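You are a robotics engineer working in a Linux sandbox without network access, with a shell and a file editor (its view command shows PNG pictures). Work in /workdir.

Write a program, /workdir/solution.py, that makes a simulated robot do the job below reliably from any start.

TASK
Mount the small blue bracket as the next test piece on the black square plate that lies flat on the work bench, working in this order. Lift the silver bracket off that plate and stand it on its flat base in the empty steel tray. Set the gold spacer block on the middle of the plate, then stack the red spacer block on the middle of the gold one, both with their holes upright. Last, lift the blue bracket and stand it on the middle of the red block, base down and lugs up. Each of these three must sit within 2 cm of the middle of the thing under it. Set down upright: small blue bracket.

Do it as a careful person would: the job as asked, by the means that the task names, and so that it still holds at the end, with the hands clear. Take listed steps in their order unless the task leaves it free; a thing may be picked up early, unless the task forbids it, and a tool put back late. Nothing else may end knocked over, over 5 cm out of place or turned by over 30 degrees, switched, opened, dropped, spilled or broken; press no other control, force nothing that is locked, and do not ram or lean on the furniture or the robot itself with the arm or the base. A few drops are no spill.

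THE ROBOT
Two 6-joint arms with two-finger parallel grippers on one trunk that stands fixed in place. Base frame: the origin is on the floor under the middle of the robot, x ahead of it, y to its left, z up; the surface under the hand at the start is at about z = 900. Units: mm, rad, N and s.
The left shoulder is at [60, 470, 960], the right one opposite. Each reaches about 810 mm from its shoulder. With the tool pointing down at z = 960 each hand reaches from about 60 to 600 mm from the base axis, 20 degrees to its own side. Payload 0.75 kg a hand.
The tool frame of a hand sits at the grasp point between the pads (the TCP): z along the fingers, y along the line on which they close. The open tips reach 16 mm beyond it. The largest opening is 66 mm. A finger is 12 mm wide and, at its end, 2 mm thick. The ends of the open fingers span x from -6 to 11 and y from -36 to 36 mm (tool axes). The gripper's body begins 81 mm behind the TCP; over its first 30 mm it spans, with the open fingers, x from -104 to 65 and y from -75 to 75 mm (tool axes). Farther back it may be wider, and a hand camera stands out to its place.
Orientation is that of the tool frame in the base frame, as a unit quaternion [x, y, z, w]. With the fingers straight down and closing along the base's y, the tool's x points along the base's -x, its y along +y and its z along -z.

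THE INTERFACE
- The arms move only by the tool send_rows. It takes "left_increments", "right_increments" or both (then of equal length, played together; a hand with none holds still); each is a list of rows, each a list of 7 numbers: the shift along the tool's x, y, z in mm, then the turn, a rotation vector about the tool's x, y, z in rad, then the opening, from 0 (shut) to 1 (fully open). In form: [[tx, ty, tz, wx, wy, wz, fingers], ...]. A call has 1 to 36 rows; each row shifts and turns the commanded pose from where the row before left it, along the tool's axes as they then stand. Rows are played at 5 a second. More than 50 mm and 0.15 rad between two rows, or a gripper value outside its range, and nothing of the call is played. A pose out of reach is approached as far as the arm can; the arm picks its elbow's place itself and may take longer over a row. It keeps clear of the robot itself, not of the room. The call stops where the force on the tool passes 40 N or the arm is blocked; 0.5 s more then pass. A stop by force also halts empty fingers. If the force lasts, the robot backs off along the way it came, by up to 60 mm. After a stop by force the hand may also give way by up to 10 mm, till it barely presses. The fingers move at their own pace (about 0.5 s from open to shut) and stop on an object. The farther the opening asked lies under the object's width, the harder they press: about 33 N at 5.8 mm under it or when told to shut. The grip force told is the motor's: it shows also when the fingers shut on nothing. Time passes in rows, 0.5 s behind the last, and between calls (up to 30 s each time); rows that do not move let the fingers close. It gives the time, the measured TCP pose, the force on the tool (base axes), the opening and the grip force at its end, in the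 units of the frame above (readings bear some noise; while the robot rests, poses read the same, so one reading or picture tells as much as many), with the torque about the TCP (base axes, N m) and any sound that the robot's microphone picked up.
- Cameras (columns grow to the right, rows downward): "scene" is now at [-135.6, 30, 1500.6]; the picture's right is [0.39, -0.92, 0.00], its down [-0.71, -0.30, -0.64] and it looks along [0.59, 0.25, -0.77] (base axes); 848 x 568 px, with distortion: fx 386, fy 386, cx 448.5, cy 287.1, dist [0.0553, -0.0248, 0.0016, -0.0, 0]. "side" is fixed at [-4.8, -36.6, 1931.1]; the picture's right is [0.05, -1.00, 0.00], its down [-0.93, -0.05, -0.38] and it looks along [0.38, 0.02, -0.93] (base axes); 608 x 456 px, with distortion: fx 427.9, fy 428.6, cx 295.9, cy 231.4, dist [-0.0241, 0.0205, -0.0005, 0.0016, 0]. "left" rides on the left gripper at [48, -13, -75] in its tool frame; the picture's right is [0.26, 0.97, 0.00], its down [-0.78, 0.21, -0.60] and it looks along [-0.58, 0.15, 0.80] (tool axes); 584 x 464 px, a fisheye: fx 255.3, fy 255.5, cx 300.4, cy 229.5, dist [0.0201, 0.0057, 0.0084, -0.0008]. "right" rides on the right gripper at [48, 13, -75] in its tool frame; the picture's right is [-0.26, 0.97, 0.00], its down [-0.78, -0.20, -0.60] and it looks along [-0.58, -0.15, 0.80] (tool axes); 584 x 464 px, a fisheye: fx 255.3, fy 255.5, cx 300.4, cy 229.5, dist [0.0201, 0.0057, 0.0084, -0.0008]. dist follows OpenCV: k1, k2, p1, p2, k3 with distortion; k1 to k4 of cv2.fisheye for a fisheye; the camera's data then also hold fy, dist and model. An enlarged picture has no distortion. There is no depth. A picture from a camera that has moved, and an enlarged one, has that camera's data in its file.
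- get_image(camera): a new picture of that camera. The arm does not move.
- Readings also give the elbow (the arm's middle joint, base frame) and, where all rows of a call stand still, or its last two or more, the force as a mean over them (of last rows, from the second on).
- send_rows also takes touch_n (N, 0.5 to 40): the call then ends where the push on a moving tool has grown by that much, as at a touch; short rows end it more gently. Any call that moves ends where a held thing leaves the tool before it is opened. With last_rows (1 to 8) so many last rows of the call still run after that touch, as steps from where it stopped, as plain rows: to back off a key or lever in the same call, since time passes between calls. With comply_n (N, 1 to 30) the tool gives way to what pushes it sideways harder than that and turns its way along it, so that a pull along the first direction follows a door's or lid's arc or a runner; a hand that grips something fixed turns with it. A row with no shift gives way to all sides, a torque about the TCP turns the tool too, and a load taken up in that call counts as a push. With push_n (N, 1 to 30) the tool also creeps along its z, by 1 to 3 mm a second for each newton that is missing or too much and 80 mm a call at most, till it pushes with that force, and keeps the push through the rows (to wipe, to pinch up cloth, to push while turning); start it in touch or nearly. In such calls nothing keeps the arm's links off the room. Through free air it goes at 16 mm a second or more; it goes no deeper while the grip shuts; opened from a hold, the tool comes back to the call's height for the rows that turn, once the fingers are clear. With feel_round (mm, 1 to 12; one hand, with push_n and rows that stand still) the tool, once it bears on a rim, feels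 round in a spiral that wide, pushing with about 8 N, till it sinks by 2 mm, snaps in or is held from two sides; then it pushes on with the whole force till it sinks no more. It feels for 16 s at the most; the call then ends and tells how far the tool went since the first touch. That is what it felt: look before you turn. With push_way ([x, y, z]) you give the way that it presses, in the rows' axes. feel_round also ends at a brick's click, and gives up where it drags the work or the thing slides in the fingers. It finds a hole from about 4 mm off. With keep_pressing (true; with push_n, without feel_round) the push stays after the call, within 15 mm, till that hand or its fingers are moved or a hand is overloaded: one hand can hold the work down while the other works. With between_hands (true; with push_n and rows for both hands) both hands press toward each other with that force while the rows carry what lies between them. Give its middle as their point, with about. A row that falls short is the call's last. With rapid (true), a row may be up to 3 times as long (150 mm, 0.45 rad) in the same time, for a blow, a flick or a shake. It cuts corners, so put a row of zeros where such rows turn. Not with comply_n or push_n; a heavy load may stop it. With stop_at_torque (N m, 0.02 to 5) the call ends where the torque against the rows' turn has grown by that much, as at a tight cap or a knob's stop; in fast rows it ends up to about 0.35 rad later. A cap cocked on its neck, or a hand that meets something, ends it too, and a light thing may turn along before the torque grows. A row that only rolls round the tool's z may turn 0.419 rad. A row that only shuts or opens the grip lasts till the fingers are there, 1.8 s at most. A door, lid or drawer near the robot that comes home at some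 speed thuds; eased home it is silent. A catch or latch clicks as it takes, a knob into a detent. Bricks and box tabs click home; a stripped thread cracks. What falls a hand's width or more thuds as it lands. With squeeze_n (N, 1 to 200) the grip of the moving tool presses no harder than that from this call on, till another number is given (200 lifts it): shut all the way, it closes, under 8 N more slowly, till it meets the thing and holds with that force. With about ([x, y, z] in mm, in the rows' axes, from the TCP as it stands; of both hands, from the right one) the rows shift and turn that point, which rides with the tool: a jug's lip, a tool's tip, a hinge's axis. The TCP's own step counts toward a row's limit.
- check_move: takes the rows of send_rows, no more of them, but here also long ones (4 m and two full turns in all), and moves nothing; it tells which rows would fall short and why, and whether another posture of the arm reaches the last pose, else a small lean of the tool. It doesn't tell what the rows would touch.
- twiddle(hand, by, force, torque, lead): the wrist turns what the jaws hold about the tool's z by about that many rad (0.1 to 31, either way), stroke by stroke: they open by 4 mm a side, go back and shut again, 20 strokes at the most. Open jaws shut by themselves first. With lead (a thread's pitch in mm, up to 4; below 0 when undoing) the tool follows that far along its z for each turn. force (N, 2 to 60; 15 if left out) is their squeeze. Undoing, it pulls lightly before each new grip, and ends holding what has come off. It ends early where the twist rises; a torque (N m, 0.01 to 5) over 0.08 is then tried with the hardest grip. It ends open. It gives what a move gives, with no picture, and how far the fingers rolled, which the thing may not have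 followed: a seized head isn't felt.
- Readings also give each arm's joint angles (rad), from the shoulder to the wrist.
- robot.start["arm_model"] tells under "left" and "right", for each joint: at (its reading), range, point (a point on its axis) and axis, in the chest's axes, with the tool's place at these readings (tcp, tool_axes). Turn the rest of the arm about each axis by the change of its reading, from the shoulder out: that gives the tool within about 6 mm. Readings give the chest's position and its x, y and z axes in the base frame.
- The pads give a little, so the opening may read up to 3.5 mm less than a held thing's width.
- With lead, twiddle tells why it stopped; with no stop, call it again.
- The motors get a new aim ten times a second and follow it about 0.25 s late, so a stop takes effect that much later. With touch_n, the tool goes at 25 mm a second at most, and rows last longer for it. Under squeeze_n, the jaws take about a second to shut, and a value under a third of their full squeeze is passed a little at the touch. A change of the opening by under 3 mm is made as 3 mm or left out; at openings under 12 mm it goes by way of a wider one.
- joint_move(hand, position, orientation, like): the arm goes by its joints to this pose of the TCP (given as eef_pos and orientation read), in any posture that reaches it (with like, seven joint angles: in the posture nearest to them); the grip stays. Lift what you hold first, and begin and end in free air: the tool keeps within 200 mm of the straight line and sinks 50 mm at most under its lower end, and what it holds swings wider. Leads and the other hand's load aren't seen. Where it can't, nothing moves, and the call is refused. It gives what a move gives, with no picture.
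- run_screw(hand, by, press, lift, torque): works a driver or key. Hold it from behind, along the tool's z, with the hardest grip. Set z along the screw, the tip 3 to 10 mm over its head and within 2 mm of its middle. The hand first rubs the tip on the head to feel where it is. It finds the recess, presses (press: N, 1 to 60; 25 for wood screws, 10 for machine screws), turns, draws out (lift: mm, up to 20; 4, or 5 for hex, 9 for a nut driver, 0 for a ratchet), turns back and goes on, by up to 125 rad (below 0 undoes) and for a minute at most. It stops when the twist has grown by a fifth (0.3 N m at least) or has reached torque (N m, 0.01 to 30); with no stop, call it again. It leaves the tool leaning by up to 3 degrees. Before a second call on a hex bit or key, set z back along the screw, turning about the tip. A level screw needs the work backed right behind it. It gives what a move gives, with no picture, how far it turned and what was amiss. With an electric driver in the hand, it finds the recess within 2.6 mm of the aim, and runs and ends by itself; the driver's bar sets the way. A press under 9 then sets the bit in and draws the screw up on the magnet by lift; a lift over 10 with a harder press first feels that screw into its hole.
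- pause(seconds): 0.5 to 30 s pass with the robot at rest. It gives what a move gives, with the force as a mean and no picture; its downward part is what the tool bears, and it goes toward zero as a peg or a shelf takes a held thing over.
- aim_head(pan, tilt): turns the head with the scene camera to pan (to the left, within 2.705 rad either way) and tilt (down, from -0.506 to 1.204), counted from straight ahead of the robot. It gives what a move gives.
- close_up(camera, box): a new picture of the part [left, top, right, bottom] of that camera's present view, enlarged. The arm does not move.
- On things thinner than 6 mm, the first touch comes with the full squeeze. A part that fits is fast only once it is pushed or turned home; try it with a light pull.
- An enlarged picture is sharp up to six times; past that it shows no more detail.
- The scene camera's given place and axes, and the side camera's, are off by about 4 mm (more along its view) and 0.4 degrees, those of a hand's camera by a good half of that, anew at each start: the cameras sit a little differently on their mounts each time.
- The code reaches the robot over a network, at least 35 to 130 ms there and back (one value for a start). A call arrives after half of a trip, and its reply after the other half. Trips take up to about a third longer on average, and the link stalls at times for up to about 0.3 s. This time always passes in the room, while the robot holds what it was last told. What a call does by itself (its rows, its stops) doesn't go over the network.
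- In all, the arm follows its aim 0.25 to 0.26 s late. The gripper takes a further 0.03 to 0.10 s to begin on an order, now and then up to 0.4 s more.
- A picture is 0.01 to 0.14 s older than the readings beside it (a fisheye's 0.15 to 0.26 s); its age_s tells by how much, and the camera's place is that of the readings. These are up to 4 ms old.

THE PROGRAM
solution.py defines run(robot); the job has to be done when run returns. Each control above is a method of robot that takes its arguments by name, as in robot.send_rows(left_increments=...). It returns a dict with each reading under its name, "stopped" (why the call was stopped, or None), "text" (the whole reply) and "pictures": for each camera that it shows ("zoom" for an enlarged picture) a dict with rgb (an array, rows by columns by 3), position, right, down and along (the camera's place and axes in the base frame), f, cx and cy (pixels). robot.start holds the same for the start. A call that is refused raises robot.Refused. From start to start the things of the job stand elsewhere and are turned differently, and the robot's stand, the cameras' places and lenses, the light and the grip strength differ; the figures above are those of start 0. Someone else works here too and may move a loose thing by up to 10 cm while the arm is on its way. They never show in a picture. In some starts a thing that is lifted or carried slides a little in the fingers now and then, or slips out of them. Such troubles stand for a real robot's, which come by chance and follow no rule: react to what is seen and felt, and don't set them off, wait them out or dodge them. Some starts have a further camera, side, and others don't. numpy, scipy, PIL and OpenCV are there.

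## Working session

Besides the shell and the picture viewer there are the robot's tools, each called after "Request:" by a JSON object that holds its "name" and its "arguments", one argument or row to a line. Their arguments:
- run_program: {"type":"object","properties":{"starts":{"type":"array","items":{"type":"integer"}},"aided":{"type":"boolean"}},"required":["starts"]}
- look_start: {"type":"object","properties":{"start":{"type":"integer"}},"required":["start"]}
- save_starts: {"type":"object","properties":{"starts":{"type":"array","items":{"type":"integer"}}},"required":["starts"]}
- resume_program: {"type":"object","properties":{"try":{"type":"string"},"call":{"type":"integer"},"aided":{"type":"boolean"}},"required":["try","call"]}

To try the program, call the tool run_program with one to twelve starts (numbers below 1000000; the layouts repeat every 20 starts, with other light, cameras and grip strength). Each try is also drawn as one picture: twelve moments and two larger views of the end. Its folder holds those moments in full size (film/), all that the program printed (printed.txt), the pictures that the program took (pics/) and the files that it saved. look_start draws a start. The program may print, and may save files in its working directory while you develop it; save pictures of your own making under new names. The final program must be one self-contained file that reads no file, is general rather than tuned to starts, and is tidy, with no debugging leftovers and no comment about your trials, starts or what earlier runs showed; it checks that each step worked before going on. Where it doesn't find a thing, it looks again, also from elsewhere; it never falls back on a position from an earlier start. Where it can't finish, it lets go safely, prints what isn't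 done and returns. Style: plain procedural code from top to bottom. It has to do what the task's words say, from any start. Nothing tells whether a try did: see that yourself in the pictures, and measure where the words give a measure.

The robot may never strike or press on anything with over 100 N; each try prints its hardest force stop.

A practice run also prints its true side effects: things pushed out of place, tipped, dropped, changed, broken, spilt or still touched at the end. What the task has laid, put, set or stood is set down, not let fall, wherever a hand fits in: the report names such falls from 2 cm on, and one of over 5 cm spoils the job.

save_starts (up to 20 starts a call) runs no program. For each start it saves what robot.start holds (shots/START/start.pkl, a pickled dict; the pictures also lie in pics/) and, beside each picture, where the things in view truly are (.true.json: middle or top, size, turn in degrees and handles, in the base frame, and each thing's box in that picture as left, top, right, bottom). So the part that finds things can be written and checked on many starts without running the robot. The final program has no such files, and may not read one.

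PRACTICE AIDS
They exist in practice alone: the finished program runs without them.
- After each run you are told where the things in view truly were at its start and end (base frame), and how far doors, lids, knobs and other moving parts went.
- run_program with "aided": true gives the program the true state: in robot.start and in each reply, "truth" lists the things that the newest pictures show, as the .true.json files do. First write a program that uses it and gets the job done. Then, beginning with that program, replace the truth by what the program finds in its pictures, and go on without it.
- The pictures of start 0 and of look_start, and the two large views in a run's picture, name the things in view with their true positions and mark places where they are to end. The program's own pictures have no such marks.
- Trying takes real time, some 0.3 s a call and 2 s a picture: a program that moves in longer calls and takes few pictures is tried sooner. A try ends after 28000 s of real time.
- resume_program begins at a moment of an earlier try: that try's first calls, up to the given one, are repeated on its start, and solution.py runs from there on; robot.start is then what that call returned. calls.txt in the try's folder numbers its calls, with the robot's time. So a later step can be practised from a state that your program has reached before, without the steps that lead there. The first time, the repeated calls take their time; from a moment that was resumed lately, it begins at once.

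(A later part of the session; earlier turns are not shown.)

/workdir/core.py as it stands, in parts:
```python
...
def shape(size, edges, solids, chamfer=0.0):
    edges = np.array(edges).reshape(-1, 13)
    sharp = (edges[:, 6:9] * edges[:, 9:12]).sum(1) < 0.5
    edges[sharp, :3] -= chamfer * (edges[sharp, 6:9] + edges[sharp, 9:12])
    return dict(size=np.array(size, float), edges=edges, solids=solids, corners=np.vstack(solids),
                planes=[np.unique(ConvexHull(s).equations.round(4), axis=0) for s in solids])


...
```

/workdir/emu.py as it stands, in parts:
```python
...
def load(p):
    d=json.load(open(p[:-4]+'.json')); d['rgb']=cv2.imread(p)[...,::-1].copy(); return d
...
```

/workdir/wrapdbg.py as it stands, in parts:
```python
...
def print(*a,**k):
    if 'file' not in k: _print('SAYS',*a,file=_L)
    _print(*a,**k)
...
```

Request:
{"name": "run_program", "arguments": {
  "starts": [4010,4011,4012,4013,4014,4015,4016,4017,4018,4019]
}}

```text
start 4010: the program ran to its end; ended at 199 s after 202 calls; force stops 0; side effects: none; picture: runs/025_start4010/film.png
truly, at the start (base frame, mm): plain bracket middle [420.0, -120.0, 924.0], turned -90.0 degrees; parts tray top [432.0, -323.0, 903.0], turned 19.0 degrees; spacer block middle [285.0, -182.0, 912.0], turned 88.0 degrees; black test plate middle [420.0, -120.0, 902.0], turned -90.0 degrees; spacer block middle [321.0, 21.0, 912.0], turned 122.0 degrees; small blue bracket middle [408.0, 133.0, 919.0], turned 0.0 degrees; steel parts tray middle [432.0, -323.0, 911.0], turned 19.0 degrees; hose offcut middle [515.0, -80.0, 905.0], turned -90.0 degrees; pusher middle [575.0, 163.0, 921.0], slid to 0.0 (shut 0.0, open 112.0); lift platen middle [685.0, -409.0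, 1181.0], slid to 100.0 (shut 0.0, open 100.0); spanner middle [522.0, -530.0, 904.0], turned -93.0 degrees; air start button middle [666.0, -498.0, 938.0], slid to -0.0 (shut 0.0, open 3.0)
truly, at the end (base frame, mm): plain bracket middle [435.0, -323.0, 923.0], turned -160.0 degrees; parts tray top [432.0, -323.0, 903.0], turned 19.0 degrees; spacer block middle [423.0, -116.0, 917.0], turned 39.0 degrees; black test plate middle [420.0, -120.0, 902.0], turned -90.0 degrees; spacer block middle [423.0, -114.0, 942.0], turned 130.0 degrees; small blue bracket middle [423.0, -115.0, 974.0], turned -140.0 degrees; steel parts tray middle [432.0, -323.0, 911.0], turned 19.0 degrees; spanner middle [522.0, -530.0, 904.0], turned -93.0 degrees; hex key middle [512.0, -690.0, 902.0], turned -87.0 degrees; lift platen middle [685.0, -409.0, 1181.0], slid to 100.0 (shut 0.0, open 100.0); air start button middle [666.0, -498.0, 938.0], slid to -0.0 (shut 0.0, open 3.0); air vent button middle [666.0, -538.0, 938.0], slid to -0.0 (shut 0.0, open 3.0)
truly, parts that move: pusher slides from 0 (shut) to 112 (open) mm: 0 at the start, 0 to 0 on the way, 0 at the end; lift platen slides from 0 (shut) to 100 (open) mm: 100 at the start, 100 to 100 on the way, 100 at the end; air start button slides from 0 (shut) to 3 (open) mm: -0 at the start, -0 to -0 on the way, -0 at the end; air vent button slides from 0 (shut) to 3 (open) mm: -0 at the start, -0 to -0 on the way, -0 at the end; clamp jaw slides from 0 (shut) to 58 (open) mm: 0 at the start, 0 to 0 on the way, 0 at the end
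Setback: the right arm stopped in row 1 (right hand): the held thing left the tool.
Done: the silver bracket stands in the tray, and the blue one on the stack.

start 4011: the program ran to its end; ended at 134 s after 145 calls; force stops 0; side effects: none; picture: runs/025_start4011/film.png
truly, at the start (base frame, mm): plain bracket middle [470.0, -29.0, 924.0], turned -90.0 degrees; parts tray top [407.0, -231.0, 903.0], turned 27.0 degrees; spacer block middle [358.0, 33.0, 912.0], turned 88.0 degrees; black test plate middle [470.0, -29.0, 902.0], turned -90.0 degrees; spacer block middle [415.0, 188.0, 912.0], turned -179.0 degrees; small blue bracket middle [500.0, 176.0, 919.0], turned 0.0 degrees; hex key middle [562.0, -599.0, 902.0], turned -87.0 degrees; hose offcut middle [565.0, 11.0, 905.0], turned -90.0 degrees; pusher middle [625.0, 113.0, 921.0], slid to 0.0 (shut 0.0, open 112.0); spanner middle [572.0, -439.0, 904.0], turned -93.0 degrees; air vent button middle [716.0, -588.0, 938.0], slid to -0.0 (shut 0.0, open 3.0); air start button middle [716.0, -548.0, 938.0], slid to -0.0 (shut 0.0, open 3.0)
truly, at the end (base frame, mm): plain bracket middle [410.0, -229.0, 923.0], turned -140.0 degrees; parts tray top [407.0, -231.0, 903.0], turned 27.0 degrees; spacer block middle [471.0, -26.0, 917.0], turned 49.0 degrees; black test plate middle [470.0, -29.0, 902.0], turned -90.0 degrees; spacer block middle [473.0, -28.0, 942.0], turned 130.0 degrees; small blue bracket middle [473.0, -29.0, 974.0], turned -50.0 degrees; steel parts tray middle [407.0, -231.0, 911.0], turned 27.0 degrees; spanner middle [572.0, -439.0, 904.0], turned -93.0 degrees; hex key middle [562.0, -599.0, 902.0], turned -87.0 degrees; lift platen middle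 [735.0, -459.0, 1181.0], slid to 100.0 (shut 0.0, open 100.0)
truly, parts that move: pusher slides from 0 (shut) to 112 (open) mm: 0 at the start, 0 to 0 on the way, 0 at the end; air vent button slides from 0 (shut) to 3 (open) mm: -0 at the start, -0 to -0 on the way, -0 at the end; air start button slides from 0 (shut) to 3 (open) mm: -0 at the start, -0 to -0 on the way, -0 at the end; lift platen slides from 0 (shut) to 100 (open) mm: 100 at the start, 100 to 100 on the way, 100 at the end; clamp jaw slides from 0 (shut) to 58 (open) mm: 0 at the start, 0 to 0 on the way, 0 at the end; lift speed knob turns from 0 (shut) to 180 (open) degrees: 90 at the start, 90 to 90 on the way, 90 at the end
Done: the silver bracket stands in the tray, and the blue one on the stack.

start 4012: the program ran to its end; ended at 145 s after 144 calls; force stops 0; side effects: none; picture: runs/025_start4012/film.png
truly, at the start (base frame, mm): plain bracket middle [470.0, 99.0, 924.0], turned -90.0 degrees; parts tray top [428.0, -109.0, 903.0], turned 110.0 degrees; spacer block middle [357.0, 159.0, 912.0], turned 38.0 degrees; black test plate middle [470.0, 99.0, 902.0], turned -90.0 degrees; spacer block middle [392.0, 231.0, 912.0], turned 110.0 degrees; small blue bracket middle [483.0, 192.0, 919.0], turned 0.0 degrees; steel parts tray middle [428.0, -109.0, 911.0], turned 110.0 degrees; hose offcut middle [565.0, 139.0, 905.0], turned -90.0 degrees; pusher middle [625.0, 163.0, 921.0], slid to 0.0 (shut 0.0, open 112.0)
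truly, at the end (base frame, mm): plain bracket middle [414.0, -67.0, 923.0], turned -60.0 degrees; parts tray top [428.0, -109.0, 903.0], turned 110.0 degrees; spacer block middle [472.0, 98.0, 917.0], turned -40.0 degrees; black test plate middle [471.0, 98.0, 902.0], turned -90.0 degrees; spacer block middle [471.0, 98.0, 942.0], turned 140.0 degrees; small blue bracket middle [470.0, 98.0, 974.0], turned -40.0 degrees; hex key middle [562.0, -471.0, 902.0], turned -87.0 degrees; spanner middle [572.0, -311.0, 904.0], turned -93.0 degrees; lift platen middle [735.0, -409.0, 1181.0], slid to 100.0 (shut 0.0, open 100.0)
truly, parts that move: pusher slides from 0 (shut) to 112 (open) mm: 0 at the start, 0 to 0 on the way, 0 at the end; lift platen slides from 0 (shut) to 100 (open) mm: 100 at the start, 100 to 100 on the way, 100 at the end; clamp jaw slides from 0 (shut) to 58 (open) mm: 0 at the start, 0 to 0 on the way, 0 at the end
Done: the silver bracket stands in the tray, and the blue one on the stack.

start 4013: the program ran to its end; ended at 171 s after 177 calls; force stops 0; side effects: none; picture: runs/025_start4013/film.png
truly, at the start (base frame, mm): plain bracket middle [420.0, -196.0, 924.0], turned -90.0 degrees; parts tray top [438.0, -400.0, 903.0], turned -23.0 degrees; spacer block middle [305.0, -227.0, 912.0], turned 35.0 degrees; black test plate middle [420.0, -196.0, 902.0], turned -90.0 degrees; spacer block middle [399.0, 46.0, 912.0], turned 50.0 degrees; small blue bracket middle [424.0, -21.0, 919.0], turned 0.0 degrees; steel parts tray middle [438.0, -400.0, 911.0], turned -23.0 degrees; hose offcut middle [515.0, -156.0, 905.0], turned -90.0 degrees; lift platen middle [685.0, -459.0, 1181.0], slid to 100.0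 (shut 0.0, open 100.0)
truly, at the end (base frame, mm): plain bracket middle [439.0, -400.0, 923.0], turned -170.0 degrees; parts tray top [438.0, -400.0, 903.0], turned -23.0 degrees; spacer block middle [422.0, -194.0, 917.0], turned 40.0 degrees; black test plate middle [421.0, -195.0, 902.0], turned -90.0 degrees; spacer block middle [423.0, -194.0, 942.0], turned 40.0 degrees; small blue bracket middle [424.0, -193.0, 974.0], turned 40.0 degrees; steel parts tray middle [438.0, -400.0, 911.0], turned -23.0 degrees; spanner middle [522.0, -606.0, 904.0], turned -93.0 degrees; lift platen middle [685.0, -459.0, 1181.0], slid to 100.0 (shut 0.0, open 100.0); air start button middle [666.0, -548.0, 938.0], slid to -0.0 (shut 0.0, open 3.0); air vent button middle [666.0, -588.0, 938.0], slid to -0.0 (shut 0.0, open 3.0); hose offcut middle [515.0, -156.0, 905.0], turned -90.0 degrees; hex key middle [512.0, -766.0, 902.0], turned -87.0 degrees
truly, parts that move: lift platen slides from 0 (shut) to 100 (open) mm: 100 at the start, 100 to 100 on the way, 100 at the end; air start button slides from 0 (shut) to 3 (open) mm: -0 at the start, -0 to -0 on the way, -0 at the end; air vent button slides from 0 (shut) to 3 (open) mm: -0 at the start, -0 to -0 on the way, -0 at the end; pusher slides from 0 (shut) to 112 (open) mm: 0 at the start, 0 to 0 on the way, 0 at the end; clamp jaw slides from 0 (shut) to 58 (open) mm: 0 at the start, 0 to 0 on the way, 0 at the end
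Done: the silver bracket stands in the tray, and the blue one on the stack.

start 4014: the program ran to its end; ended at 170 s after 178 calls; force stops 0; side effects: none; picture: runs/025_start4014/film.png
truly, at the start (base frame, mm): plain bracket middle [520.0, 26.0, 924.0], turned -90.0 degrees; parts tray top [457.0, -199.0, 903.0], turned 171.0 degrees; spacer block middle [374.0, 32.0, 912.0], turned -68.0 degrees; black test plate middle [520.0, 26.0, 902.0], turned -90.0 degrees; spacer block middle [434.0, 289.0, 912.0], turned -176.0 degrees; small blue bracket middle [539.0, 233.0, 919.0], turned 0.0 degrees; steel parts tray middle [457.0, -199.0, 911.0], turned 171.0 degrees; pusher middle [675.0, 363.0, 921.0], slid to 0.0 (shut 0.0, open 112.0); hose offcut middle [615.0, 66.0, 905.0], turned -90.0 degrees
truly, at the end (base frame, mm): plain bracket middle [459.0, -197.0, 923.0], turned -151.0 degrees; parts tray top [457.0, -199.0, 903.0], turned 171.0 degrees; spacer block middle [523.0, 26.0, 917.0], turned -41.0 degrees; black test plate middle [520.0, 26.0, 902.0], turned -90.0 degrees; spacer block middle [522.0, 26.0, 942.0], turned 140.0 degrees; small blue bracket middle [523.0, 24.0, 974.0], turned -40.0 degrees; steel parts tray middle [457.0, -199.0, 911.0], turned 171.0 degrees; hex key middle [612.0, -544.0, 902.0], turned -87.0 degrees; spanner middle [622.0, -384.0, 904.0], turned -93.0 degrees; pusher middle [675.0, 363.0, 921.0], slid to 0.0 (shut 0.0, open 112.0)
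truly, parts that move: pusher slides from 0 (shut) to 112 (open) mm: 0 at the start, 0 to 0 on the way, 0 at the end; clamp jaw slides from 0 (shut) to 58 (open) mm: 0 at the start, 0 to 0 on the way, 0 at the end; lift platen slides from 0 (shut) to 100 (open) mm: 100 at the start, 100 to 100 on the way, 100 at the end; air start button slides from 0 (shut) to 3 (open) mm: -0 at the start, -0 to -0 on the way, -0 at the end; air vent button slides from 0 (shut) to 3 (open) mm: -0 at the start, -0 to -0 on the way, -0 at the end
Done: the silver bracket stands in the tray, and the blue one on the stack.

start 4015: the program ran to its end; ended at 136 s after 144 calls; force stops 0; side effects: none; picture: runs/025_start4015/film.png
truly, at the start (base frame, mm): plain bracket middle [470.0, -17.0, 924.0], turned -90.0 degrees; parts tray top [437.0, -176.0, 903.0], turned 178.0 degrees; spacer block middle [372.0, -74.0, 912.0], turned -6.0 degrees; black test plate middle [470.0, -17.0, 902.0], turned -90.0 degrees; spacer block middle [407.0, 231.0, 912.0], turned -132.0 degrees; small blue bracket middle [463.0, 172.0, 919.0], turned 0.0 degrees; steel parts tray middle [437.0, -176.0, 911.0], turned 178.0 degrees; hose offcut middle [565.0, 23.0, 905.0], turned -90.0 degrees; pusher middle [625.0, 313.0, 921.0], slid to 0.0 (shut 0.0, open 112.0)
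truly, at the end (base frame, mm): plain bracket middle [438.0, -176.0, 923.0], turned -141.0 degrees; parts tray top [437.0, -176.0, 903.0], turned 178.0 degrees; spacer block middle [474.0, -14.0, 917.0], turned -41.0 degrees; black test plate middle [471.0, -16.0, 902.0], turned -90.0 degrees; spacer block middle [473.0, -14.0, 942.0], turned -140.0 degrees; small blue bracket middle [476.0, -17.0, 974.0], turned -50.0 degrees; spanner middle [572.0, -427.0, 904.0], turned -93.0 degrees; hex key middle [562.0, -587.0, 902.0], turned -87.0 degrees; steel parts tray middle [437.0, -176.0, 911.0], turned 178.0 degrees; pusher middle [625.0, 313.0, 921.0], slid to 0.0 (shut 0.0, open 112.0)
truly, parts that move: pusher slides from 0 (shut) to 112 (open) mm: 0 at the start, 0 to 0 on the way, 0 at the end; lift platen slides from 0 (shut) to 100 (open) mm: 100 at the start, 100 to 100 on the way, 100 at the end; air start button slides from 0 (shut) to 3 (open) mm: -0 at the start, -0 to -0 on the way, -0 at the end; air vent button slides from 0 (shut) to 3 (open) mm: -0 at the start, -0 to -0 on the way, -0 at the end; clamp jaw slides from 0 (shut) to 58 (open) mm: 0 at the start, 0 to 0 on the way, 0 at the end
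Done: the silver bracket stands in the tray, and the blue one on the stack.

start 4016: the program ran to its end; ended at 223 s after 223 calls; force stops 0; side effects: none; picture: runs/025_start4016/film.png
truly, at the start (base frame, mm): plain bracket middle [420.0, -55.0, 924.0], turned -90.0 degrees; parts tray top [405.0, -276.0, 903.0], turned 102.0 degrees; spacer block middle [299.0, -91.0, 912.0], turned 151.0 degrees; black test plate middle [420.0, -55.0, 902.0], turned -90.0 degrees; spacer block middle [354.0, 114.0, 912.0], turned 122.0 degrees; small blue bracket middle [357.0, 183.0, 919.0], turned 0.0 degrees; steel parts tray middle [405.0, -276.0, 911.0], turned 102.0 degrees; hose offcut middle [515.0, -15.0, 905.0], turned -90.0 degrees; pusher middle [575.0, 163.0, 921.0], slid to 0.0 (shut 0.0, open 112.0); spanner middle [522.0, -465.0, 904.0], turned -93.0 degrees; lift platen middle [685.0, -409.0, 1181.0], slid to 100.0 (shut 0.0, open 100.0)
truly, at the end (base frame, mm): plain bracket middle [404.0, -275.0, 923.0], turned -151.0 degrees; parts tray top [405.0, -276.0, 903.0], turned 102.0 degrees; spacer block middle [422.0, -53.0, 917.0], turned 139.0 degrees; black test plate middle [421.0, -54.0, 902.0], turned -90.0 degrees; spacer block middle [422.0, -53.0, 942.0], turned 140.0 degrees; small blue bracket middle [423.0, -54.0, 974.0], turned -61.0 degrees; steel parts tray middle [405.0, -276.0, 911.0], turned 102.0 degrees; spanner middle [522.0, -465.0, 904.0], turned -93.0 degrees; hex key middle [512.0, -625.0, 902.0], turned -87.0 degrees; lift platen middle [685.0, -409.0, 1181.0], slid to 100.0 (shut 0.0, open 100.0); air start button middle [666.0, -498.0, 938.0], slid to -0.0 (shut 0.0, open 3.0); air vent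 button middle [666.0, -538.0, 938.0], slid to -0.0 (shut 0.0, open 3.0)
truly, parts that move: pusher slides from 0 (shut) to 112 (open) mm: 0 at the start, 0 to 0 on the way, 0 at the end; lift platen slides from 0 (shut) to 100 (open) mm: 100 at the start, 100 to 100 on the way, 100 at the end; air start button slides from 0 (shut) to 3 (open) mm: -0 at the start, -0 to -0 on the way, -0 at the end; air vent button slides from 0 (shut) to 3 (open) mm: -0 at the start, -0 to -0 on the way, -0 at the end; clamp jaw slides from 0 (shut) to 58 (open) mm: 0 at the start, 0 to 0 on the way, 0 at the end
Setback: the right arm stopped in row 7 (right hand): the held thing left the tool.
Setback: the gold block is not where it was seen.
Done: the silver bracket stands in the tray, and the blue one on the stack.

start 4017: the program ran to its end; ended at 132 s after 143 calls; force stops 0; side effects: none; picture: runs/025_start4017/film.png
truly, at the start (base frame, mm): plain bracket middle [415.0, 40.0, 924.0], turned -90.0 degrees; parts tray top [432.0, -200.0, 903.0], turned 3.0 degrees; spacer block middle [314.0, 23.0, 912.0], turned 35.0 degrees; black test plate middle [415.0, 40.0, 902.0], turned -90.0 degrees; spacer block middle [342.0, 173.0, 912.0], turned -152.0 degrees; small blue bracket middle [338.0, 117.0, 919.0], turned 0.0 degrees; steel parts tray middle [432.0, -200.0, 911.0], turned 3.0 degrees; hose offcut middle [510.0, 80.0, 905.0], turned -90.0 degrees; pusher middle [625.0, 213.0, 921.0], slid to 0.0 (shut 0.0, open 112.0); spanner middle [517.0, -370.0, 904.0], turned -93.0 degrees
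truly, at the end (base frame, mm): plain bracket middle [430.0, -200.0, 923.0], turned -141.0 degrees; parts tray top [432.0, -200.0, 903.0], turned 3.0 degrees; spacer block middle [418.0, 36.0, 917.0], turned 41.0 degrees; black test plate middle [416.0, 39.0, 902.0], turned -90.0 degrees; spacer block middle [417.0, 35.0, 942.0], turned -140.0 degrees; small blue bracket middle [416.0, 35.0, 974.0], turned -50.0 degrees; hex key middle [507.0, -530.0, 902.0], turned -87.0 degrees; spanner middle [517.0, -370.0, 904.0], turned -93.0 degrees; steel parts tray middle [432.0, -200.0, 911.0], turned 3.0 degrees
truly, parts that move: pusher slides from 0 (shut) to 112 (open) mm: 0 at the start, 0 to 0 on the way, 0 at the end; clamp jaw slides from 0 (shut) to 58 (open) mm: 0 at the start, 0 to 0 on the way, 0 at the end; air start button slides from 0 (shut) to 3 (open) mm: -0 at the start, -0 to -0 on the way, -0 at the end; lift platen slides from 0 (shut) to 100 (open) mm: 100 at the start, 100 to 100 on the way, 100 at the end; air vent button slides from 0 (shut) to 3 (open) mm: -0 at the start, -0 to -0 on the way, -0 at the end
Done: the silver bracket stands in the tray, and the blue one on the stack.

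start 4018: the program ran to its end; ended at 182 s after 202 calls; force stops 0; side effects: none; picture: runs/025_start4018/film.png
truly, at the start (base frame, mm): plain bracket middle [420.0, 101.0, 924.0], turned -90.0 degrees; parts tray top [378.0, -189.0, 903.0], turned -105.0 degrees; spacer block middle [256.0, 149.0, 912.0], turned 119.0 degrees; black test plate middle [420.0, 101.0, 902.0], turned -90.0 degrees; spacer block middle [317.0, 286.0, 912.0], turned -94.0 degrees; small blue bracket middle [423.0, 272.0, 919.0], turned 0.0 degrees; hex key middle [512.0, -469.0, 902.0], turned -87.0 degrees; spanner middle [522.0, -309.0, 904.0], turned -93.0 degrees; steel parts tray middle [378.0, -189.0, 911.0], turned -105.0 degrees; lift platen middle [685.0, -359.0, 1181.0], slid to 100.0 (shut 0.0, open 100.0); hose offcut middle [515.0, 141.0, 905.0], turned -90.0 degrees; pusher middle [575.0, 213.0, 921.0], slid to 0.0 (shut 0.0, open 112.0); air start button middle [666.0, -448.0, 938.0], slid to -0.0 (shut 0.0, open 3.0); air vent button middle [666.0, -488.0, 938.0], slid to -0.0 (shut 0.0, open 3.0)
truly, at the end (base frame, mm): plain bracket middle [380.0, -187.0, 923.0], turned -141.0 degrees; parts tray top [378.0, -189.0, 903.0], turned -105.0 degrees; spacer block middle [421.0, 101.0, 917.0], turned 130.0 degrees; black test plate middle [422.0, 99.0, 902.0], turned -90.0 degrees; spacer block middle [419.0, 101.0, 942.0], turned -50.0 degrees; small blue bracket middle [420.0, 99.0, 974.0], turned -50.0 degrees; hex key middle [512.0, -469.0, 902.0], turned -87.0 degrees; spanner middle [522.0, -309.0, 904.0], turned -93.0 degrees; steel parts tray middle [378.0, -189.0, 911.0], turned -105.0 degrees; lift platen middle [685.0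, -359.0, 1181.0], slid to 100.0 (shut 0.0, open 100.0); air start button middle [666.0, -448.0, 938.0], slid to -0.0 (shut 0.0, open 3.0); air vent button middle [666.0, -488.0, 938.0], slid to -0.0 (shut 0.0, open 3.0); pusher middle [575.0, 213.0, 921.0], slid to 0.0 (shut 0.0, open 112.0)
truly, parts that move: lift platen slides from 0 (shut) to 100 (open) mm: 100 at the start, 100 to 100 on the way, 100 at the end; pusher slides from 0 (shut) to 112 (open) mm: 0 at the start, 0 to 0 on the way, 0 at the end; air start button slides from 0 (shut) to 3 (open) mm: -0 at the start, -0 to -0 on the way, -0 at the end; air vent button slides from 0 (shut) to 3 (open) mm: -0 at the start, -0 to -0 on the way, -0 at the end; clamp jaw slides from 0 (shut) to 58 (open) mm: 0 at the start, 0 to 0 on the way, 0 at the end
Setback: the left arm stopped in row 4 (left hand): the held thing left the tool.
Done: the silver bracket stands in the tray, and the blue one on the stack.

start 4019: the program ran to its end; ended at 134 s after 143 calls; force stops 0; side effects: none; picture: runs/025_start4019/film.png
truly, at the start (base frame, mm): plain bracket middle [420.0, 85.0, 924.0], turned -90.0 degrees; parts tray top [342.0, -160.0, 903.0], turned -85.0 degrees; spacer block middle [314.0, 23.0, 912.0], turned 157.0 degrees; black test plate middle [420.0, 85.0, 902.0], turned -90.0 degrees; spacer block middle [358.0, 238.0, 912.0], turned 135.0 degrees; small blue bracket middle [456.0, 232.0, 919.0], turned 0.0 degrees; hose offcut middle [515.0, 125.0, 905.0], turned -90.0 degrees; hex key middle [512.0, -485.0, 902.0], turned -87.0 degrees; pusher middle [575.0, 163.0, 921.0], slid to 0.0 (shut 0.0, open 112.0); spanner middle [522.0, -325.0, 904.0], turned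 -93.0 degrees; lift platen middle [685.0, -409.0, 1181.0], slid to 100.0 (shut 0.0, open 100.0); steel parts tray middle [342.0, -160.0, 911.0], turned -85.0 degrees; air start button middle [666.0, -498.0, 938.0], slid to -0.0 (shut 0.0, open 3.0); air vent button middle [666.0, -538.0, 938.0], slid to -0.0 (shut 0.0, open 3.0)
truly, at the end (base frame, mm): plain bracket middle [338.0, -117.0, 923.0], turned -59.0 degrees; parts tray top [342.0, -160.0, 903.0], turned -85.0 degrees; spacer block middle [424.0, 84.0, 917.0], turned 130.0 degrees; black test plate middle [422.0, 83.0, 902.0], turned -90.0 degrees; spacer block middle [424.0, 81.0, 942.0], turned 131.0 degrees; small blue bracket middle [425.0, 81.0, 974.0], turned -51.0 degrees; hex key middle [512.0, -485.0, 902.0], turned -87.0 degrees; spanner middle [522.0, -325.0, 904.0], turned -93.0 degrees; lift platen middle [685.0, -409.0, 1181.0], slid to 100.0 (shut 0.0, open 100.0); steel parts tray middle [342.0, -160.0, 911.0], turned -85.0 degrees; air start button middle [666.0, -498.0, 938.0], slid to -0.0 (shut 0.0, open 3.0); air vent button middle [666.0, -538.0, 938.0], slid to -0.0 (shut 0.0, open 3.0)
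truly, parts that move: pusher slides from 0 (shut) to 112 (open) mm: 0 at the start, 0 to 0 on the way, 0 at the end; lift platen slides from 0 (shut) to 100 (open) mm: 100 at the start, 100 to 100 on the way, 100 at the end; air start button slides from 0 (shut) to 3 (open) mm: -0 at the start, -0 to -0 on the way, -0 at the end; air vent button slides from 0 (shut) to 3 (open) mm: -0 at the start, -0 to -0 on the way, -0 at the end; clamp jaw slides from 0 (shut) to 58 (open) mm: 0 at the start, 0 to 0 on the way, 0 at the end; lift speed knob turns from 0 (shut) to 180 (open) degrees: 90 at the start, 90 to 90 on the way, 90 at the end
Done: the silver bracket stands in the tray, and the blue one on the stack.
```

View /workdir/runs/024_start4000/film.png

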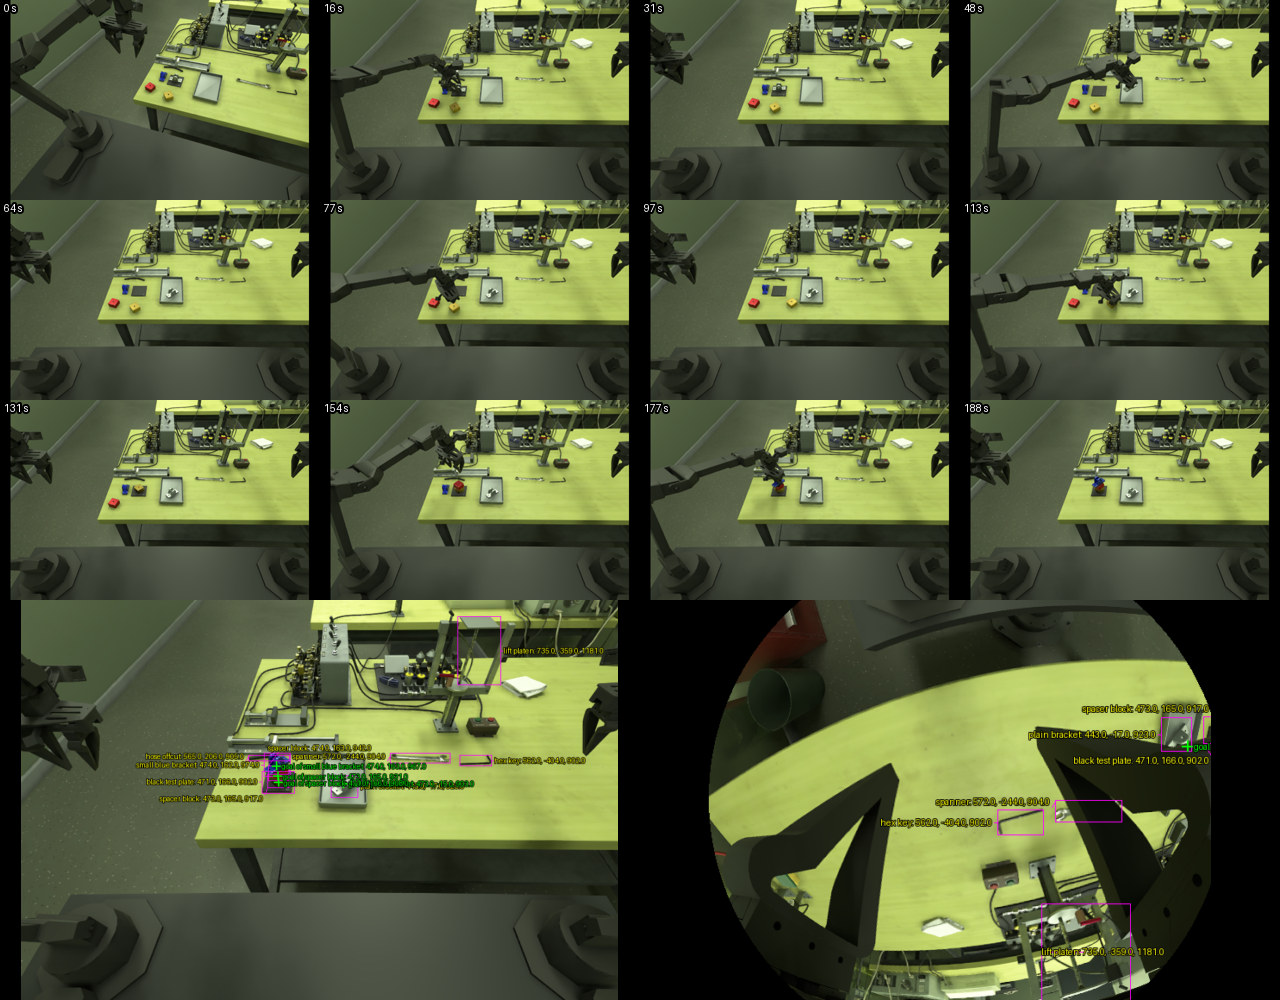

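```bash
cd /workdir && ls runs/024_start4000 && ls runs/024_start4000/pics | tail -12 && ls runs/024_start4000/film && tail -14 runs/024_start4000/calls.txt | cut -c1-200; cmp solution.py v/solution_tally2.py && echo same
```

```text
calls.txt
film
film.png
pics
printed.txt
solution.py
228_zoom.json
228_zoom.png
229_zoom.json
229_zoom.png
230_zoom.json
230_zoom.png
231_zoom.json
231_zoom.png
232_zoom.json
232_zoom.png
233_zoom.json
233_zoom.png
00_0s.png
01_16s.png
02_31s.png
03_48s.png
04_64s.png
05_77s.png
06_97s.png
07_113s.png
08_131s.png
09_154s.png
10_177s.png
11_188s.png
195 178.7 s send_rows
196 179.7 s send_rows
197 180.8 s send_rows
198 182.2 s send_rows
199 183.3 s send_rows
200 186.7 s send_rows
201 187.8 s aim_head
202 187.8 s get_image
203 187.9 s close_up
204 188.0 s close_up
205 188.1 s close_up
206 188.1 s close_up
207 188.2 s close_up
208 188.3 s close_up
same
```

```bash
cd /workdir && cat > m_end.py <<'E'
import glob,cv2,numpy as np
tiles=[]
for s in range(4000,4020):
    d=glob.glob(f'runs/02[45]_start{s}')[0]
    z=sorted(glob.glob(d+'/pics/*_zoom.png'))[-6:]
    row=[]
    for k in (1,5):
        im=cv2.imread(z[k]); h,w=im.shape[:2]
        r=int(w*0.21)
        c=im[h//2-r:h//2+r,w//2-r:w//2+r]
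        row.append(cv2.resize(c,(190,190),interpolation=cv2.INTER_AREA))
    t=np.hstack(row); cv2.putText(t,str(s),(3,15),0,0.55,(0,0,0),3); cv2.putText(t,str(s),(3,15),0,0.55,(255,255,255),1)
    tiles.append(t)
cv2.imwrite('ends_4000.png',np.vstack([np.hstack(tiles[i:i+4]) for i in range(0,20,4)]))
E
python3 m_end.py
python3 - <<'E'
# true end places (plate, gold, red, blue) as reported by the runs
import numpy as np
E={4000:[(471,166),(473,165),(474,163),(474,162)],4001:[(419,-123),(421,-121),(422,-122),(422,-124)],4002:[(469,-60),(470,-58),(470,-57),(470,-56)],
4003:[(420,-134),(421,-133),(421,-132),(422,-131)],4004:[(470,-9),(471,-8),(473,-9),(474,-10)],4005:[(421,-133),(423,-133),(424,-132),(425,-132)],
4006:[(422,71),(422,72),(421,71),(422,70)],4007:[(421,-145),(422,-144),(419,-144),(417,-142)],4008:[(469,-109),(471,-106),(473,-106),(474,-105)],
4009:[(420,-47),(421,-44),(421,-44),(423,-45)],4010:[(420,-120),(423,-116),(423,-114),(423,-115)],4011:[(470,-29),(471,-26),(473,-28),(473,-29)],
4012:[(471,98),(472,98),(471,98),(470,98)],4013:[(421,-195),(422,-194),(423,-194),(424,-193)],4014:[(520,26),(523,26),(522,26),(523,24)],
4015:[(471,-16),(474,-14),(473,-14),(476,-17)],4016:[(421,-54),(422,-53),(422,-53),(423,-54)],4017:[(416,39),(418,36),(417,35),(416,35)],
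4018:[(422,99),(421,101),(419,101),(420,99)],4019:[(422,83),(424,84),(424,81),(425,81)]}
o=np.array([np.linalg.norm(np.diff(np.array(v),axis=0),axis=1) for v in E.values()])
print(o.max(0).round(1),o.mean(0).round(1))
E
```

```text
[5.  3.  4.2] [2.4 1.5 1.6]
```

View /workdir/ends_4000.png

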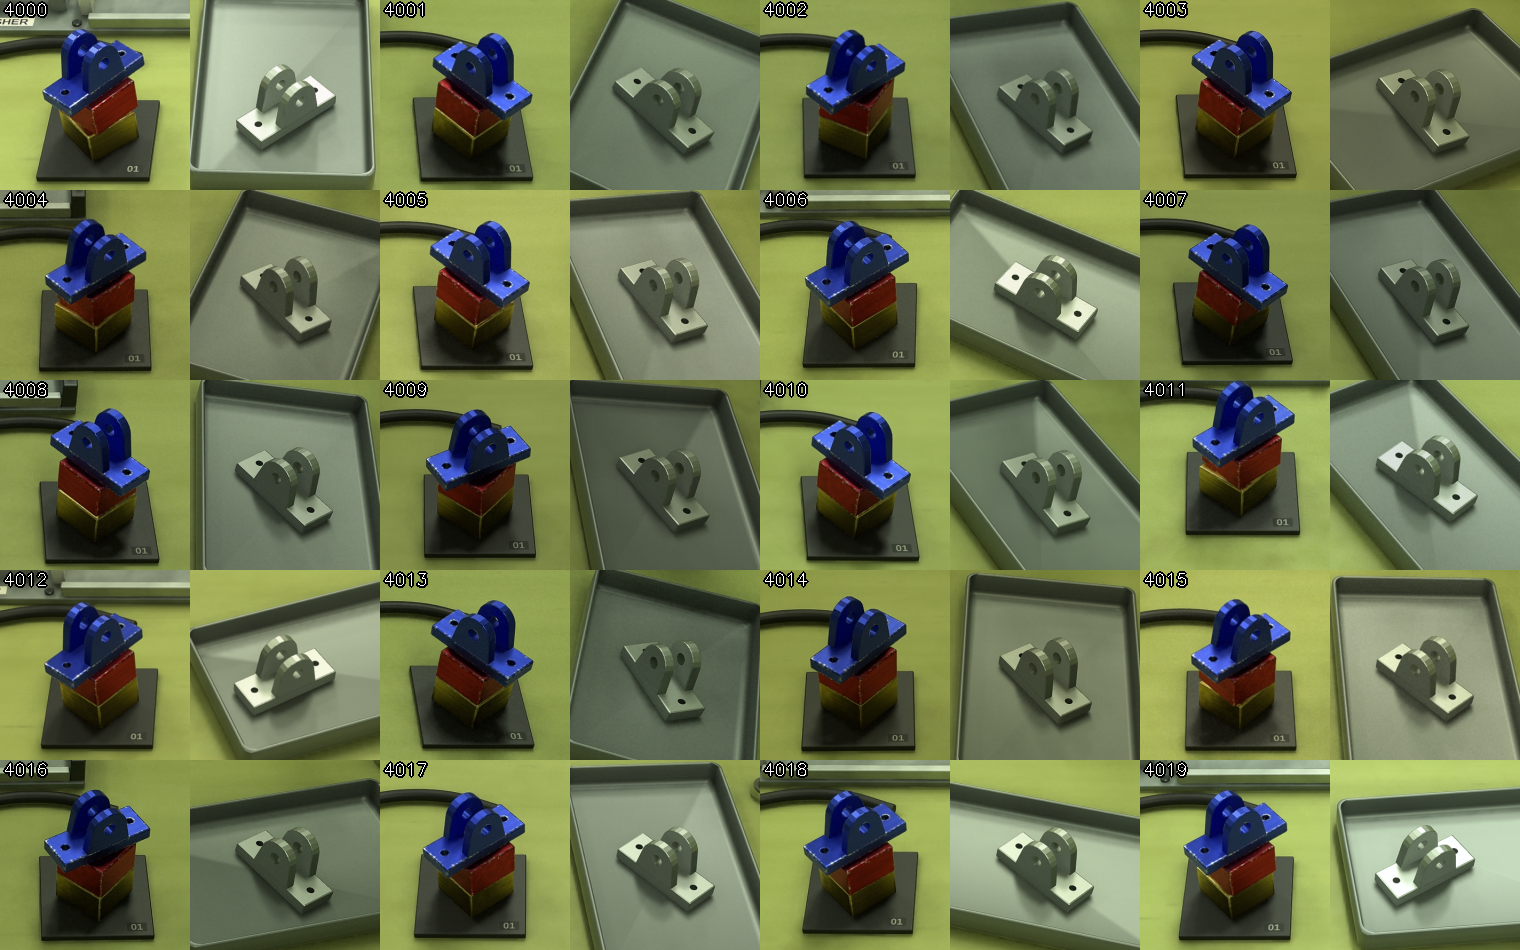

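```bash
cd /workdir && cat > m_seq.py <<'E'
import glob,cv2,numpy as np,json,os
rows=[]
for s in (4000,4001,4002,4003,4006,4007,4010,4016,4018):
    d=glob.glob(f'runs/02[45]_start{s}')[0]
    ps=sorted(glob.glob(d+'/pics/*_scene.png'))
    # overview pictures are those directly followed by a zoom
    ov=[p for p in ps if os.path.exists(p[:-13]+'%03d_zoom.png'%(int(p[-13:-10])+1))]
    row=[]
    for p in ov:
        im=cv2.imread(p); j=json.load(open(p[:-4]+'.json'))
        c=im[190:330,300:590] if s not in (4000,4018) else im[190:330,280:570]
        row.append(cv2.resize(c,(203,98),interpolation=cv2.INTER_AREA))
    print(s,len(ov))
    row+=[np.zeros_like(row[0])]*(9-len(row))
    t=np.hstack(row[:9]); cv2.putText(t,str(s),(3,13),0,0.45,(0,0,0),3); cv2.putText(t,str(s),(3,13),0,0.45,(255,255,255),1)
    rows.append(t)
cv2.imwrite('seq_4000.png',np.vstack(rows))
E
python3 m_seq.py
```

```text
4000 8
4001 7
4002 8
4003 7
4006 7
4007 8
4010 7
4016 8
4018 7
```

View /workdir/seq_4000.png

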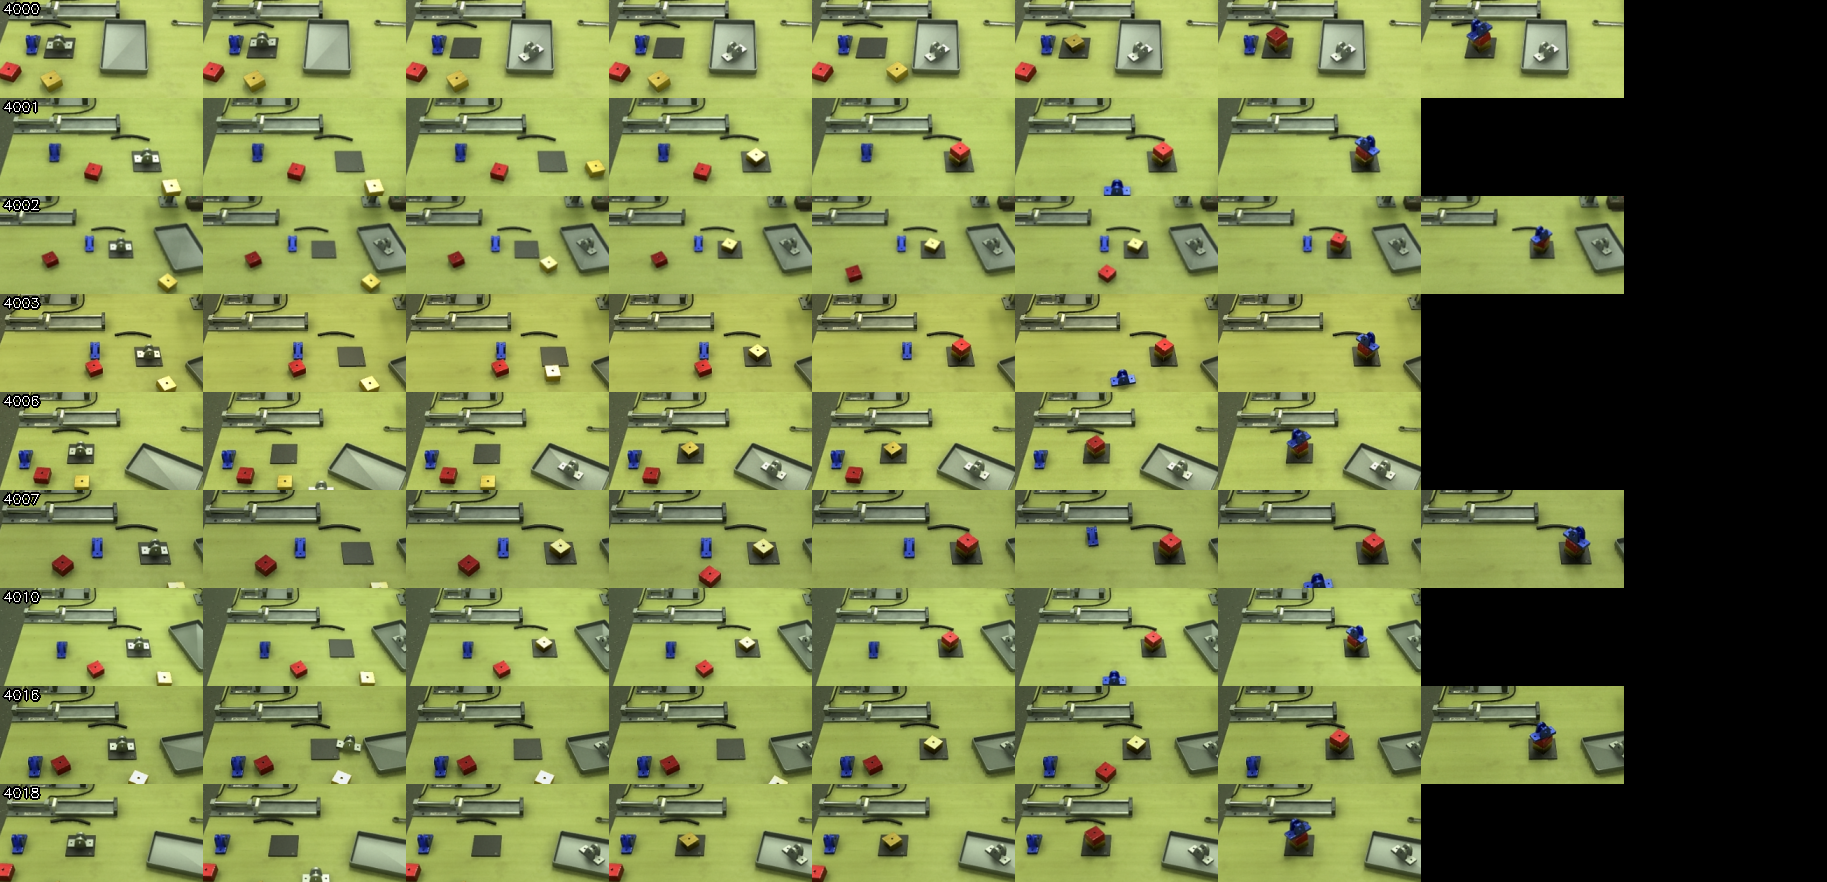

